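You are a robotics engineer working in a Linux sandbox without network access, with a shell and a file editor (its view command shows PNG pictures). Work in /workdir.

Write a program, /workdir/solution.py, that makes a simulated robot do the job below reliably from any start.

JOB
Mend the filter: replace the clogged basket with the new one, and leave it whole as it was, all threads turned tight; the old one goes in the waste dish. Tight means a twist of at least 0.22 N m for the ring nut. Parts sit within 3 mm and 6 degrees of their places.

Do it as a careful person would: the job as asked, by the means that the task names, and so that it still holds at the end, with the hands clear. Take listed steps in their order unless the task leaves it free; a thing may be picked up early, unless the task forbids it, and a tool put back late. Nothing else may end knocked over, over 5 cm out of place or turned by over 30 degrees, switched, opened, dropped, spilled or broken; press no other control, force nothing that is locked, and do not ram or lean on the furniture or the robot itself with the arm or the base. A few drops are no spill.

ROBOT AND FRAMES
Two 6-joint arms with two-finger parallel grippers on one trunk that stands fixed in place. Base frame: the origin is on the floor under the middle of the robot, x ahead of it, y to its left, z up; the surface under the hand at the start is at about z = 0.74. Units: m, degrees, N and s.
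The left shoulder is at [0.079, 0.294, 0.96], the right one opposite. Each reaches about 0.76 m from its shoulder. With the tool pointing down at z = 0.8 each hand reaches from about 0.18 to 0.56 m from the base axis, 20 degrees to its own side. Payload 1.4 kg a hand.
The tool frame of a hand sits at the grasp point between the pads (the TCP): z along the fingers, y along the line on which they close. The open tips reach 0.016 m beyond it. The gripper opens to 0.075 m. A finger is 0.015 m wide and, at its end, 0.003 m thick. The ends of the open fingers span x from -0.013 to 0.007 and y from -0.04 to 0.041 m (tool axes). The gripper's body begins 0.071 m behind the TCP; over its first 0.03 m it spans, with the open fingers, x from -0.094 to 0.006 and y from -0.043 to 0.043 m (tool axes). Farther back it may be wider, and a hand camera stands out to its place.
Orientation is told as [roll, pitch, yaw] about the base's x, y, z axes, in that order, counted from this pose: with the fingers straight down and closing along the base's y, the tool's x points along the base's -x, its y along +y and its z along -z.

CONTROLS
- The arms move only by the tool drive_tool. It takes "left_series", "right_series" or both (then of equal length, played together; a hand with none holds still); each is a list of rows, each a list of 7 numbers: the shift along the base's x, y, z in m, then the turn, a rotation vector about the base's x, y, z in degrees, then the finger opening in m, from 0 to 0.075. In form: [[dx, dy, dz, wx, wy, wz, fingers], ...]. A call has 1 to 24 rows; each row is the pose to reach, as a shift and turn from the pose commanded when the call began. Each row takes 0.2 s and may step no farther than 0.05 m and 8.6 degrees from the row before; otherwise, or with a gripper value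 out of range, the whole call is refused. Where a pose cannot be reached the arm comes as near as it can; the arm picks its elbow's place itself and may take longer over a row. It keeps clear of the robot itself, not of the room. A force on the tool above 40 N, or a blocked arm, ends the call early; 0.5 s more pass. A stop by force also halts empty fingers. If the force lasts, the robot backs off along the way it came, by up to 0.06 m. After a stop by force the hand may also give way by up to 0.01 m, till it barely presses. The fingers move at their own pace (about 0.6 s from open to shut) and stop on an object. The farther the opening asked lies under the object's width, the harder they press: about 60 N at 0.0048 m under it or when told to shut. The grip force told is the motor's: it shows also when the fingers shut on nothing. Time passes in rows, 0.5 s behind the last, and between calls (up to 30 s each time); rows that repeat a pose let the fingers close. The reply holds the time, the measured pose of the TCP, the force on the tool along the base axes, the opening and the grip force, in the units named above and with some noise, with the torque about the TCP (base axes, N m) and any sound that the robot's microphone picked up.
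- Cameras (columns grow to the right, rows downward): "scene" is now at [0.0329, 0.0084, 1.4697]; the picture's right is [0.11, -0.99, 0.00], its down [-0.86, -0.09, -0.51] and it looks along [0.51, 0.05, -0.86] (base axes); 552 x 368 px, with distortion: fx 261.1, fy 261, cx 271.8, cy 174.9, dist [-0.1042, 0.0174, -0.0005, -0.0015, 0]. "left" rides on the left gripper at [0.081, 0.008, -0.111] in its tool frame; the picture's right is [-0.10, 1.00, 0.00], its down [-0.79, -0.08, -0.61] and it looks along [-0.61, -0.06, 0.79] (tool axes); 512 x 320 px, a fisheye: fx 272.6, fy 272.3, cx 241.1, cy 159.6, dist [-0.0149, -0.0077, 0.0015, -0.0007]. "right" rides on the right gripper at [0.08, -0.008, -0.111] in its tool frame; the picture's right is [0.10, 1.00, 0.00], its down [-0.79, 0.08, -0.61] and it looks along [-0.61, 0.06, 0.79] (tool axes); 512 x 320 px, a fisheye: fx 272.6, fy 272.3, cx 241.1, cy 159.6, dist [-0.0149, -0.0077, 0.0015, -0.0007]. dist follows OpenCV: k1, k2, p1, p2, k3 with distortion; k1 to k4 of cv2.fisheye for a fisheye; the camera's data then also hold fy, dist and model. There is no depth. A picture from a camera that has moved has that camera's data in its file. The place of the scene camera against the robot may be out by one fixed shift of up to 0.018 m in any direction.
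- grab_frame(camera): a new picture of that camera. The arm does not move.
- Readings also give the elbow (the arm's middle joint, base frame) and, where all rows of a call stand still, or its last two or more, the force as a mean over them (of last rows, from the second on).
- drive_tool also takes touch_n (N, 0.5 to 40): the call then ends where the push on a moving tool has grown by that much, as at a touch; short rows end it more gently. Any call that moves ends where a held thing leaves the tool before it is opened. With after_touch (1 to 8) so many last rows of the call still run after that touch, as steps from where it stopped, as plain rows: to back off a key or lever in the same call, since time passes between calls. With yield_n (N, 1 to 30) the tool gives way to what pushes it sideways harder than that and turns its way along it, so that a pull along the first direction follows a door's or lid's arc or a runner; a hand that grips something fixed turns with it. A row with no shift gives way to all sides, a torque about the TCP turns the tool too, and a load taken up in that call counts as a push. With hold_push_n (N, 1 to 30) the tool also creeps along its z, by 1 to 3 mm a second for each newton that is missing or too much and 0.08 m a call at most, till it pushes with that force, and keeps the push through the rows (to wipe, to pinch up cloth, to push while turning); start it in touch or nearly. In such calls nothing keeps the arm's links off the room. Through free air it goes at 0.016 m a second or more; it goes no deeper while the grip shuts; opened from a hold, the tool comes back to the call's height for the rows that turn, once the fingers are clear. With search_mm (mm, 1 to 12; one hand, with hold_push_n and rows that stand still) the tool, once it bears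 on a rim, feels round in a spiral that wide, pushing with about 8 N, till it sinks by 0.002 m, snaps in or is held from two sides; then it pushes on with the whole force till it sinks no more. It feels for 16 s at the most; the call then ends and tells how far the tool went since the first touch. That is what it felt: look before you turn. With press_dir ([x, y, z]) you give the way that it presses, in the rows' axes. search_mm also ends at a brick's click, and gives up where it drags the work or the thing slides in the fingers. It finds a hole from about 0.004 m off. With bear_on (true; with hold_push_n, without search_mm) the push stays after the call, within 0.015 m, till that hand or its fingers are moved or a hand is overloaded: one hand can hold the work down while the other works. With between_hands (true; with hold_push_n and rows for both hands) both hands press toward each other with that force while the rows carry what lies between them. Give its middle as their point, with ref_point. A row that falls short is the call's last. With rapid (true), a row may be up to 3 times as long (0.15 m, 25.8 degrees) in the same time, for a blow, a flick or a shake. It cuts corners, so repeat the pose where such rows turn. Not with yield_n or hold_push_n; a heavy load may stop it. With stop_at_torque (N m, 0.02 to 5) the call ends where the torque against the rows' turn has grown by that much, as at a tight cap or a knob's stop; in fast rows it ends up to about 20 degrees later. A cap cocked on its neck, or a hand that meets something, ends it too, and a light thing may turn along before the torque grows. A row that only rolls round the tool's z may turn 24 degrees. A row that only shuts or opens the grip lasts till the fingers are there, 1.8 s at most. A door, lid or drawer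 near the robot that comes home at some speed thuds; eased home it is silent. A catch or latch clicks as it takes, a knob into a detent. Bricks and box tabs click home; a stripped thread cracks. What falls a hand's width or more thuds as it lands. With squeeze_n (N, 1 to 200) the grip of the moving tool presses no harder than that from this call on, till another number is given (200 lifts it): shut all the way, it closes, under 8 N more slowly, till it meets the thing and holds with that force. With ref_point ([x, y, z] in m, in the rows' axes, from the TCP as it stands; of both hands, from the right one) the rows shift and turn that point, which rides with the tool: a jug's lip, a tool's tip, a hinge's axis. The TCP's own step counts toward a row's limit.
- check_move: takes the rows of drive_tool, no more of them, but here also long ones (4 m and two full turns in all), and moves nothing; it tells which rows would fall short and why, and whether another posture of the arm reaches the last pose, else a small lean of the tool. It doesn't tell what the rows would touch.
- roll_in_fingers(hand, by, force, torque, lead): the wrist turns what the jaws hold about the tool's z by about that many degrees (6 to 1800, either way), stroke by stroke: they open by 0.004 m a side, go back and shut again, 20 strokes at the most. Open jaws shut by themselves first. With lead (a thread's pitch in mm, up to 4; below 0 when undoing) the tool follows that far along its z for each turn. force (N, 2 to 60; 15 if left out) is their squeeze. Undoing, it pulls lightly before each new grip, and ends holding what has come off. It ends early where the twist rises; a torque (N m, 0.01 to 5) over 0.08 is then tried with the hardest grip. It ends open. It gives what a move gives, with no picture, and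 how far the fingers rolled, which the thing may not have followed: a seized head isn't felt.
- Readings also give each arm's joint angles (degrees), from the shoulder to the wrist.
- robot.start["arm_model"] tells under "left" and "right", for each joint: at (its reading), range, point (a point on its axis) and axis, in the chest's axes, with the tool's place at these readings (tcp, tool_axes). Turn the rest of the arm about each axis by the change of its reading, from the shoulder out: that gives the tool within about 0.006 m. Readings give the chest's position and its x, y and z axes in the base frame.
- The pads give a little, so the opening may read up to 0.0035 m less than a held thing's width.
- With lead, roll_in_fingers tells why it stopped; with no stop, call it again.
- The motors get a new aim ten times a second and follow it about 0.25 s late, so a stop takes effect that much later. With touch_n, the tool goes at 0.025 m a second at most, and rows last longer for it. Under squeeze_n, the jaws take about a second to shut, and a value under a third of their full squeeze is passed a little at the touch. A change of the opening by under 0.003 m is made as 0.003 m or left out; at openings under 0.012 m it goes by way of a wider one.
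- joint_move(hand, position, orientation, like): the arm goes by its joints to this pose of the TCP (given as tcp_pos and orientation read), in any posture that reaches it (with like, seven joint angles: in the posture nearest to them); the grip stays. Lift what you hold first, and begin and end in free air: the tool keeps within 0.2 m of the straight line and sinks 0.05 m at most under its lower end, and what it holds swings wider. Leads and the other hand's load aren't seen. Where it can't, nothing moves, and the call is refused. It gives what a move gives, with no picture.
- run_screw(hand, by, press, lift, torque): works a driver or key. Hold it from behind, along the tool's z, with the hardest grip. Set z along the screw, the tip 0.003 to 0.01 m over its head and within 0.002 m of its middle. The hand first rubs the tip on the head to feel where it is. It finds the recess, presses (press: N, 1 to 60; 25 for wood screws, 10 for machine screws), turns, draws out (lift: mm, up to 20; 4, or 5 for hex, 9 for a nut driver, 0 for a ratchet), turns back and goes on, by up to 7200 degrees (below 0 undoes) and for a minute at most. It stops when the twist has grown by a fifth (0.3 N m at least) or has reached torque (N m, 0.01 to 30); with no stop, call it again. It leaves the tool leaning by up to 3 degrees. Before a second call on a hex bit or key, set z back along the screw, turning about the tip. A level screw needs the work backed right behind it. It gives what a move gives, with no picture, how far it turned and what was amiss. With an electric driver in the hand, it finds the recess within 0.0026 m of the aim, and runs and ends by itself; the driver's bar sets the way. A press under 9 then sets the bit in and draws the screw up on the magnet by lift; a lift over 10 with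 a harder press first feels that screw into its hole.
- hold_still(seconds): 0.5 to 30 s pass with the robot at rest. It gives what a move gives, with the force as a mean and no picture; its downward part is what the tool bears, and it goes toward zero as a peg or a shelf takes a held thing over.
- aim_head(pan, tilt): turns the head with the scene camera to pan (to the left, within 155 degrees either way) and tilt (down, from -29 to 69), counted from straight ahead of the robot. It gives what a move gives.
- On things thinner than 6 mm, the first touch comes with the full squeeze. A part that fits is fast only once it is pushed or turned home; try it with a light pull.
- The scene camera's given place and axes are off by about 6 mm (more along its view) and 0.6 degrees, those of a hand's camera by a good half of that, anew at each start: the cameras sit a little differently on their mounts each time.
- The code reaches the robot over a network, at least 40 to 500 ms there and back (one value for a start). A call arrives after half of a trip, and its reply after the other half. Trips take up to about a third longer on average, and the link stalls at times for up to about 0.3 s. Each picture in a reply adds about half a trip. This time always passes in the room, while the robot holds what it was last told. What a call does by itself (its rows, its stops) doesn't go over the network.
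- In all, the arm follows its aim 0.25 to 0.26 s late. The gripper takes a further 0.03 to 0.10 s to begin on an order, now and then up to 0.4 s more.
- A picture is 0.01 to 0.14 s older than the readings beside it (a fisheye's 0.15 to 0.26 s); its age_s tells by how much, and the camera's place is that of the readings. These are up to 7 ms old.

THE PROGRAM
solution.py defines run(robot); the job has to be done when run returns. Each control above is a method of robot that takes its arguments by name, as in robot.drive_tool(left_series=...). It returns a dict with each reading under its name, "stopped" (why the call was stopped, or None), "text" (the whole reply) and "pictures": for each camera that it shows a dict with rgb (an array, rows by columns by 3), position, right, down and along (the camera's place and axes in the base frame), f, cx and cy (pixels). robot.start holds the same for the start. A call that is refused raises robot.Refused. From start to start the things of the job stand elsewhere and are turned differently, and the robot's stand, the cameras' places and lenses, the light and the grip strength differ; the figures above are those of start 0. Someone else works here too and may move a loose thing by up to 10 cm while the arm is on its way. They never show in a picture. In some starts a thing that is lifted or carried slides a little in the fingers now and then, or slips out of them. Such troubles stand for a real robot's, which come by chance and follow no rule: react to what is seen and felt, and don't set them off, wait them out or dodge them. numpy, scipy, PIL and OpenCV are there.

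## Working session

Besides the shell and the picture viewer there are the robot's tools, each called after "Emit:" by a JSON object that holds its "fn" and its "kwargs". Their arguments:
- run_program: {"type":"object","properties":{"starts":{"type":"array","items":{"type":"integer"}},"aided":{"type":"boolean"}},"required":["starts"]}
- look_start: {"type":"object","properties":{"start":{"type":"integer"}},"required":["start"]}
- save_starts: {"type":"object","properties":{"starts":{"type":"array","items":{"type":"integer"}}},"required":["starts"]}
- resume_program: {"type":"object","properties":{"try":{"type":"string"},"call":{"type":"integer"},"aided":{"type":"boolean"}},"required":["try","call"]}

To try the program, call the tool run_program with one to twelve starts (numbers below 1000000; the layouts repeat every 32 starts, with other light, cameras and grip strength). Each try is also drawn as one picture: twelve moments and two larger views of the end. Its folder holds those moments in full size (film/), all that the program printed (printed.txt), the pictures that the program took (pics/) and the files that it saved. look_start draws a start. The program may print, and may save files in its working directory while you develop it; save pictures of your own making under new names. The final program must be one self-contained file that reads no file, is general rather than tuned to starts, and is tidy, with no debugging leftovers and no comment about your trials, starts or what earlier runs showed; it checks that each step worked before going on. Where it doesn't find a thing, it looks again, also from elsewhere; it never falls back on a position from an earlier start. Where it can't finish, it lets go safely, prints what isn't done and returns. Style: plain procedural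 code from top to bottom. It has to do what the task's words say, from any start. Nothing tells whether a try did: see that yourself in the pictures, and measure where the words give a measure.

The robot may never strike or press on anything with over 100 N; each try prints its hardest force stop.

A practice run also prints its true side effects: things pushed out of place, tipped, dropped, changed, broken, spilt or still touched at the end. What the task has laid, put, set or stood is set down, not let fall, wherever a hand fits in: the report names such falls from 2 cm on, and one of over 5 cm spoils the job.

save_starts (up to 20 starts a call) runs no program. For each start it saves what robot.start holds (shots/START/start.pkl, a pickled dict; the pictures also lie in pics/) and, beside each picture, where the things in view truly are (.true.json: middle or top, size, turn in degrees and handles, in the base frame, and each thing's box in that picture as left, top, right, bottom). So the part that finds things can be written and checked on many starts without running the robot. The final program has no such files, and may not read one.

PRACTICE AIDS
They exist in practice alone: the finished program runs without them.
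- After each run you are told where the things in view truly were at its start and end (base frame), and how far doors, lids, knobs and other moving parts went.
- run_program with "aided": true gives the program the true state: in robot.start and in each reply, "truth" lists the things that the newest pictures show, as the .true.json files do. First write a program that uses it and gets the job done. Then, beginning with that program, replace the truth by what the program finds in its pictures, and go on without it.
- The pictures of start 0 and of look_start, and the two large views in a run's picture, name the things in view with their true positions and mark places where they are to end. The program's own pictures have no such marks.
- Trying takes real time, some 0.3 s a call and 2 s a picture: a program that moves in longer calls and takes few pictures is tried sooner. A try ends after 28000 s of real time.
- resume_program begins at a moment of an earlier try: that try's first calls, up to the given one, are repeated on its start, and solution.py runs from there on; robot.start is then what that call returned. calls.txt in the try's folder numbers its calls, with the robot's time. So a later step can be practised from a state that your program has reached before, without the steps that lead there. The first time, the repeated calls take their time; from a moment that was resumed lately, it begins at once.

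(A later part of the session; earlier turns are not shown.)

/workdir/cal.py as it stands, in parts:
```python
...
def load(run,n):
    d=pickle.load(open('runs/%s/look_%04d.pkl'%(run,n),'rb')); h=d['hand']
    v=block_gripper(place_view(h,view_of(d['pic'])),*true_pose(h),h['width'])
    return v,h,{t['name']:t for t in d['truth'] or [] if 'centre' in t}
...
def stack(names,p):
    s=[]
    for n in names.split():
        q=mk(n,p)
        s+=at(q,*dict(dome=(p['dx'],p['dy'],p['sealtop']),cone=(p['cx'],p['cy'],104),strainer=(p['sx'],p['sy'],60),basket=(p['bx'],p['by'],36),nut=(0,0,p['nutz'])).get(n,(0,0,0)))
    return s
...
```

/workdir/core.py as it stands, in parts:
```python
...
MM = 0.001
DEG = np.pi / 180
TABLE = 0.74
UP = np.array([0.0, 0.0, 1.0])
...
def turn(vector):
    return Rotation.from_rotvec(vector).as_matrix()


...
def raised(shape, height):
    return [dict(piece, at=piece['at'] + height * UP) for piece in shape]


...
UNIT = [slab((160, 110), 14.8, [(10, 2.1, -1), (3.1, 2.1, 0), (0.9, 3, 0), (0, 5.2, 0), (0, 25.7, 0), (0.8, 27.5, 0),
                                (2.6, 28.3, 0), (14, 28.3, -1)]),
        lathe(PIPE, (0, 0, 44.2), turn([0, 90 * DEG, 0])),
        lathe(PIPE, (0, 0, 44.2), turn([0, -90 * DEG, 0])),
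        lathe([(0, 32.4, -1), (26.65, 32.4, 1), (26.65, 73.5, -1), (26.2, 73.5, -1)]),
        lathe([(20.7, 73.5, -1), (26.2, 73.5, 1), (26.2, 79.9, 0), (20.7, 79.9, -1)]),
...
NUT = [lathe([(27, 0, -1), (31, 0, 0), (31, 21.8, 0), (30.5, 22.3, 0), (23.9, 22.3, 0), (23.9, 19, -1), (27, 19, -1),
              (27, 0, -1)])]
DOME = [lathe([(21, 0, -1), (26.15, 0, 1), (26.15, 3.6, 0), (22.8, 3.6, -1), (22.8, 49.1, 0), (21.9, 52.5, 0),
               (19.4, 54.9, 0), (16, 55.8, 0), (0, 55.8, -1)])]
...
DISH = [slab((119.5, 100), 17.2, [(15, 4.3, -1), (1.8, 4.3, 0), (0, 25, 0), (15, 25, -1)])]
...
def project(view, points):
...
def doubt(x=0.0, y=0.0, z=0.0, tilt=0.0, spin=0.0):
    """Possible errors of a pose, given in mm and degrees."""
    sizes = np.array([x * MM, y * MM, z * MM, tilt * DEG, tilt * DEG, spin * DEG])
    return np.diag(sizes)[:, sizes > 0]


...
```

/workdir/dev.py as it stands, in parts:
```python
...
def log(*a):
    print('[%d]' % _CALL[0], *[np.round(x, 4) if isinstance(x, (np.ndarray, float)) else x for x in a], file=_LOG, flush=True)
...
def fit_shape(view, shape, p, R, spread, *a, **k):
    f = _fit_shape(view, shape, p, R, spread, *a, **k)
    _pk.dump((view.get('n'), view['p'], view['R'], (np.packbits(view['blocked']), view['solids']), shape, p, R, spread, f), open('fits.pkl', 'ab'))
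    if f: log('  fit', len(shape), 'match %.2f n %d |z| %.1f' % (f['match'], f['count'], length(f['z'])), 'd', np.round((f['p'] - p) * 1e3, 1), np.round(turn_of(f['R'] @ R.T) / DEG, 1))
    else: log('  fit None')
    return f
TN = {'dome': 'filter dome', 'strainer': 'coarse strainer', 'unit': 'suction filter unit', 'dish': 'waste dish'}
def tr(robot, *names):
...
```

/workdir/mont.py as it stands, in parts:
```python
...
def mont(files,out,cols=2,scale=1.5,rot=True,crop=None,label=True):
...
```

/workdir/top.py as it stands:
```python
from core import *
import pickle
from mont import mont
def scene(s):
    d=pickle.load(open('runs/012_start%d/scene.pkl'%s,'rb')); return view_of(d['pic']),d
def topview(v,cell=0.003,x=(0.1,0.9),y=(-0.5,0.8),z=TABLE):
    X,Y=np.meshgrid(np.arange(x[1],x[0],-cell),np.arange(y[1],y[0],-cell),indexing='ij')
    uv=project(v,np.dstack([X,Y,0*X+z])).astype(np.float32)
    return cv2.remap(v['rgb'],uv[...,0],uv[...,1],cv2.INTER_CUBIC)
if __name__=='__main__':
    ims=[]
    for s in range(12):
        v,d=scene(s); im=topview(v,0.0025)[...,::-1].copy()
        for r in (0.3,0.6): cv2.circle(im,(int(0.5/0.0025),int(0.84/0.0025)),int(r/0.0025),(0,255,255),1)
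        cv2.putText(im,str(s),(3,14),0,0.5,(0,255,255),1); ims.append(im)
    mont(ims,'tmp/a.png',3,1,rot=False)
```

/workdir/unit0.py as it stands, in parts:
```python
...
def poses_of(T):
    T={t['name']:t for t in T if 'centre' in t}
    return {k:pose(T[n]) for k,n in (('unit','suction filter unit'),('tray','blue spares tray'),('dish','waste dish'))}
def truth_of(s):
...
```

View /workdir/tmp/a.png

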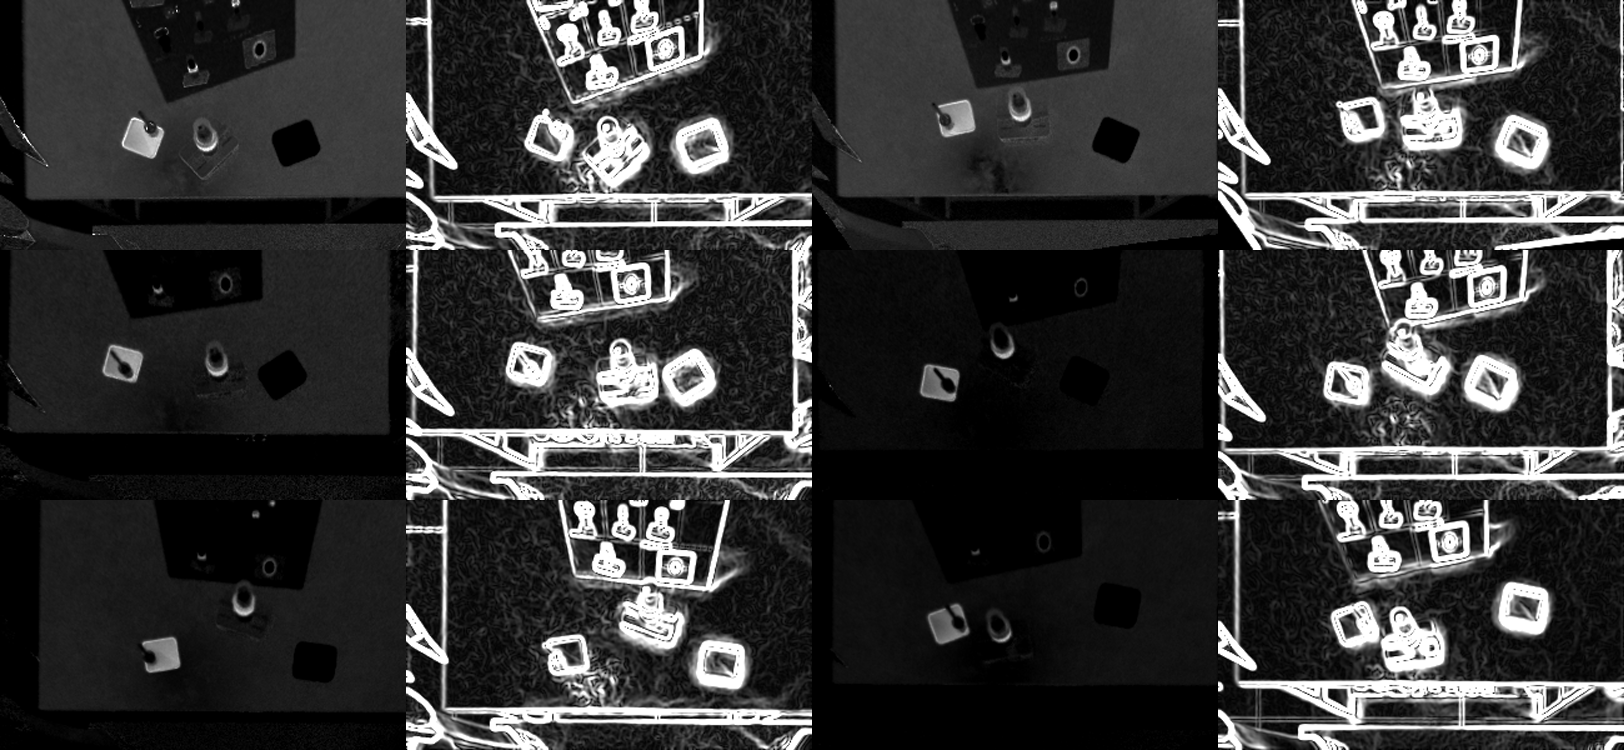

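```bash
cd /workdir && cat > src/25_table.py <<'E'
def search(view, shape, places, headings=(0.0,), error=7):
    """The best fit of an upright shape near any of these places, or None."""
    spin = 8 if len(headings) > 1 else 0
    fits = [fit_shape(view, shape, place, turn(heading * UP), doubt(error, error, 1, 0.5, spin), 1)
            for place in places for heading in headings]
    fits = [fit for fit in fits if fit and fit['match'] > 0.55 and fit['count'] >= 20]
    return max(fits, key=lambda fit: fit['score'], default=None)


def around(centre, radius):
    """Places that cover a disc closely enough for a search."""
    steps = np.arange(-5, 6) * 0.032
    return [centre + [x, y, 0] for x in steps for y in steps if np.hypot(x, y) < radius + 0.005]


def heading_of(axes):
    return np.arctan2(axes[1, 0], axes[0, 0])


# ---------------------------------------------------------------- the table from above

CELL = 4 * MM
GRID = np.stack(np.meshgrid(np.arange(0.1, 0.9, CELL), np.arange(-0.5, 0.8, CELL), TABLE, indexing='ij'), -1)[:, :, 0]
HEADINGS = np.arange(0, 180, 20) * DEG


def plan_of(view, height):
    """The logarithm of the picture's colours, redrawn on a plane over the table."""
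    uv = project(view, GRID + height * UP).astype(np.float32)
    colours = cv2.remap(view['rgb'], uv[..., 0], uv[..., 1], cv2.INTER_LINEAR, borderMode=cv2.BORDER_REPLICATE)
    return cv2.GaussianBlur(np.log(colours.astype(np.float32) + 8), (0, 0), 1)


def patches(view, channel, height):
    """The middles of the patches that are strongly red (channel 0) or blue (channel 2), the largest first."""
    plan = plan_of(view, height)
    tint = plan[..., channel] - plan.mean(2)
    usual, strong = np.percentile(tint, [60, 99.7])
    count, labels = cv2.connectedComponents((tint > 0.55 * usual + 0.45 * strong).astype(np.uint8))
    cells = sorted((GRID[labels == k] for k in range(1, count)), key=len, reverse=True)
    return [patch.mean(0) for patch in cells[:4] if len(patch) > 12]


def disc(radius):
    return cv2.getStructuringElement(cv2.MORPH_ELLIPSE, (2 * radius + 1, 2 * radius + 1))


def large_pieces(mask, cells):
    _, labels, stats, _ = cv2.connectedComponentsWithStats(mask.astype(np.uint8))
    return mask & (stats[labels, cv2.CC_STAT_AREA] > cells)


def map_table(view, known):
    """For each cell of the grid, how far the bare table reaches round it, and how far off the nearest large
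    thing is that isn't one of the known ones."""
    plan = plan_of(view, 0)
    steep = np.sqrt((cv2.Sobel(plan, cv2.CV_32F, 1, 0) ** 2 + cv2.Sobel(plan, cv2.CV_32F, 0, 1) ** 2).mean(2)) / 8
    smooth = cv2.morphologyEx((steep < 0.04).astype(np.uint8), cv2.MORPH_OPEN, disc(2))
    tint = plan - plan.mean(2, keepdims=True)
    near = np.min([np.linalg.norm((GRID - middle)[..., :2], axis=2) for middle, _, _ in known], 0) < 0.15
    alike = np.linalg.norm(tint - np.median(tint[near & (smooth > 0)], 0), axis=2) < 0.04
    count, labels = cv2.connectedComponents(smooth, connectivity=4)
    share = np.bincount(labels.ravel(), alike.ravel()) / np.bincount(labels.ravel())
    bare = large_pieces((smooth > 0) & (share[labels] > 0.5) & np.isin(labels, labels[near]), 400)
    bare = ~large_pieces(~bare, 60)
    top = np.zeros_like(smooth)
    cv2.fillConvexPoly(top, cv2.convexHull(cv2.findNonZero(bare.astype(np.uint8))), 1)
    strange = (top > 0) & ~bare
    for middle, radius, height in known:
        for share in np.linspace(0, 1, 8):
            shadow = view['p'] + (middle - view['p']) / (1 - share * height / (view['p'][2] - TABLE))
            strange &= np.linalg.norm((GRID - shadow)[..., :2], axis=2) > radius + 0.025
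    strange = large_pieces(cv2.morphologyEx(strange.astype(np.uint8), cv2.MORPH_OPEN, disc(5)) > 0, 900)
    return [cv2.distanceTransform(mask.astype(np.uint8), cv2.DIST_L2, 5) * CELL for mask in (bare, ~strange)]
E
./mk; cat > t11.py <<'E'
from top import *
import time
WHOLE = UNIT + raised(NUT, 0.065) + raised(DOME, 0.081)
ims=[]
for s in range(12):
    v,d=scene(s); T={t['name']:t for t in d['truth'] if 'centre' in t}; t0=time.time()
    u=search(v,WHOLE,patches(v,2,0.08),HEADINGS,10)
    di=search(v,DISH,patches(v,0,0.015)[:2],HEADINGS,5)
    tray=patches(v,2,0.008)[0]
    e=lambda p,n: np.round((p[:2]-T[n]['centre'][:2])*1e3)
    ya=lambda f,n: round((heading_of(f['R'])/DEG-T[n]['yaw']+90)%180-90)
    print(s,'unit',e(u['p'],'suction filter unit'),ya(u,'suction filter unit'),round(u['match'],2),u['count'],'dish',e(di['p'],'waste dish'),ya(di,'waste dish'),round(di['match'],2),di['count'],'tray',e(tray,'blue spares tray'),round(time.time()-t0,1))
    known=[(u['p'],0.097,0.05),(u['p'],0.03,0.136),(di['p'],0.07,0.027),(tray,0.065,0.096)]
    room,far=map_table(v,known)
    im=np.exp(plan_of(v,0))[...,::-1].clip(0,255).astype(np.uint8).copy()
    im[room==0]//=2; im[far==0,2]=255; im[room>0.05,1]=220
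    ims.append(im[::-1,::-1].copy())
mont(ims,'tmp/a.png',4,1.25,rot=False)
E
python3 t11.py
```

```text
0 unit [ 5. -8.] -1 0.73 126 dish [  9. -16.] 1 0.89 30 tray [1. 1.] 0.9
1 unit [11.  6.] 0 0.75 141 dish [12.  4.] 0 0.78 36 tray [ 9. -3.] 0.9
2 unit [17. -2.] 1 0.77 130 dish [17. -6.] 0 0.87 34 tray [11. 19.] 1.3Traceback (most recent call last):
  File "/workdir/t11.py", line 12, in <module>
    print(s,'unit',e(u['p'],'suction filter unit'),ya(u,'suction filter unit'),round(u['match'],2),u['count'],'dish',e(di['p'],'waste dish'),ya(di,'waste dish'),round(di['match'],2),di['count'],'tray',e(tray,'blue spares tray'),round(time.time()-t0,1))
                                                                                                                     ~^^^^^^^^^^^^^^^^^^^^^^
  File "/workdir/t11.py", line 10, in <lambda>
    e=lambda p,n: np.round((p[:2]-T[n]['centre'][:2])*1e3)
                                  ~^^^
KeyError: 'waste dish'
```

View /workdir/tmp/a.png

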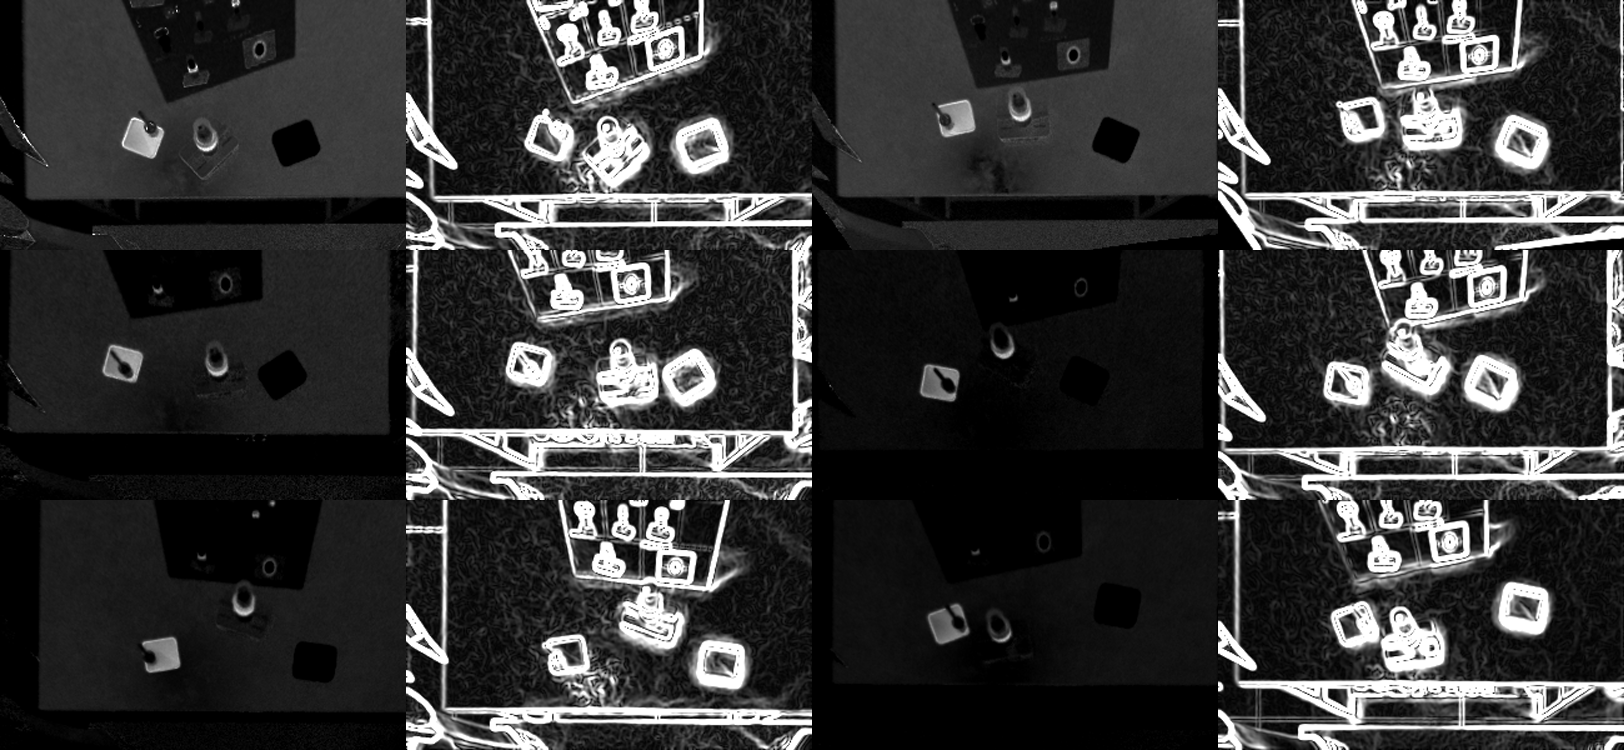

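```bash
cd /workdir && cat >> top.py <<'E'
def truths(s):
    import json,glob
    T={}
    for f in glob.glob('/workdir/shots/%d/pics/*.true.json'%(s%32)):
        j=json.load(open(f))
        for t in (j if isinstance(j,list) else j['things']):
            if 'centre' in t: T[t['name']]=t
    return T
E
sed -i "s/T={t\['name'\]:t for t in d\['truth'\] if 'centre' in t}/T=truths(s)/" t11.py && python3 t11.py
```

```text
0 unit [ 5. -8.] -1 0.73 126 dish [  9. -16.] 1 0.89 30 tray [1. 1.] 1.0
1 unit [11.  6.] 0 0.75 141 dish [12.  4.] 0 0.78 36 tray [ 9. -3.] 1.0
2 unit [17. -2.] 1 0.77 130 dish [17. -6.] 0 0.87 34 tray [11. 19.] 1.5
3 unit [5. 5.] 1 0.8 129 dish [6. 3.] 0 0.93 30 tray [-3.  7.] 1.4
4 unit [8. 7.] 0 0.78 125 dish [8. 4.] 1 0.8 34 tray [1. 9.] 0.9
5 unit [-1.  5.] 0 0.82 128 dish [-2.  4.] -1 0.86 32 tray [2. 5.] 0.9
6 unit [6. 2.] 0 0.77 125 dish [7. 0.] 0 0.81 32 tray [-4. -2.] 0.9
7 unit [-2.  8.] 1 0.74 124 dish [-3.  1.] 0 0.82 34 tray [-4. 16.] 0.9
8 unit [22. 13.] 2 0.77 131 dish [25.  8.] 0 0.88 32 tray [ 9. 24.] 1.3
9 unit [8. 3.] 1 0.75 123 dish [6. 3.] -1 0.82 32 tray [10. -1.] 1.0
10 unit [-5. 12.] 2 0.74 125 dish [-3.  4.] 0 0.82 30 tray [-13.  28.] 1.2
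11 unit [12. 16.] 1 0.79 113 dish [10. 11.] 0 0.9 32 tray [ 5. 22.] 1.0
```

View /workdir/tmp/a.png

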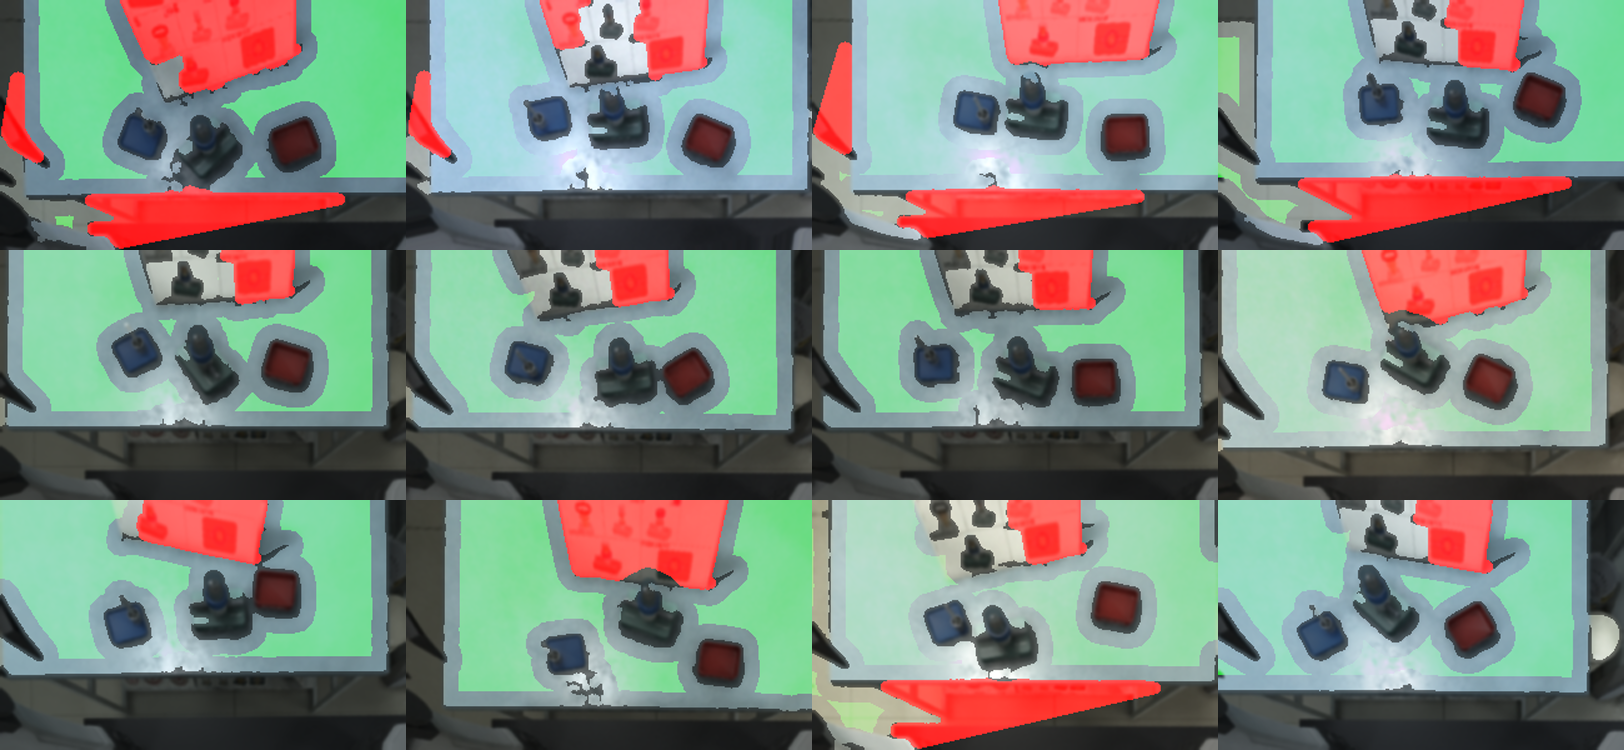

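```bash
cd /workdir && python3 - <<'E'
s=open('src/25_table.py').read()
a=s.index("    plan = plan_of(view, 0)\n    steep"); b=s.index("    top = np.zeros_like(smooth)")
s=s[:a]+'''    plan = plan_of(view, 0)
    tint = plan - plan.mean(2, keepdims=True)
    vivid = plan + 5 * cv2.GaussianBlur(tint, (0, 0), 1)
    steep = np.sqrt((cv2.Sobel(vivid, cv2.CV_32F, 1, 0) ** 2 + cv2.Sobel(vivid, cv2.CV_32F, 0, 1) ** 2).mean(2)) / 8
    smooth = cv2.morphologyEx((steep < 0.04).astype(np.uint8), cv2.MORPH_OPEN, disc(3))
    near = np.min([np.linalg.norm((GRID - middle)[..., :2], axis=2) for middle, _, _ in known], 0) < 0.15
    alike = np.linalg.norm(tint - np.median(tint[near & (smooth > 0)], 0), axis=2) < 0.04
    count, labels = cv2.connectedComponents(smooth, connectivity=4)
    share = np.bincount(labels.ravel(), alike.ravel()) / np.bincount(labels.ravel())
    bare = large_pieces((smooth > 0) & (share[labels] > 0.4) & np.isin(labels, labels[near]), 400)
    bare = ~large_pieces(~bare, 60)
'''+s[b:]
open('src/25_table.py','w').write(s)
E
./mk; python3 t11.py >/dev/null
```

```text
(no output)
```

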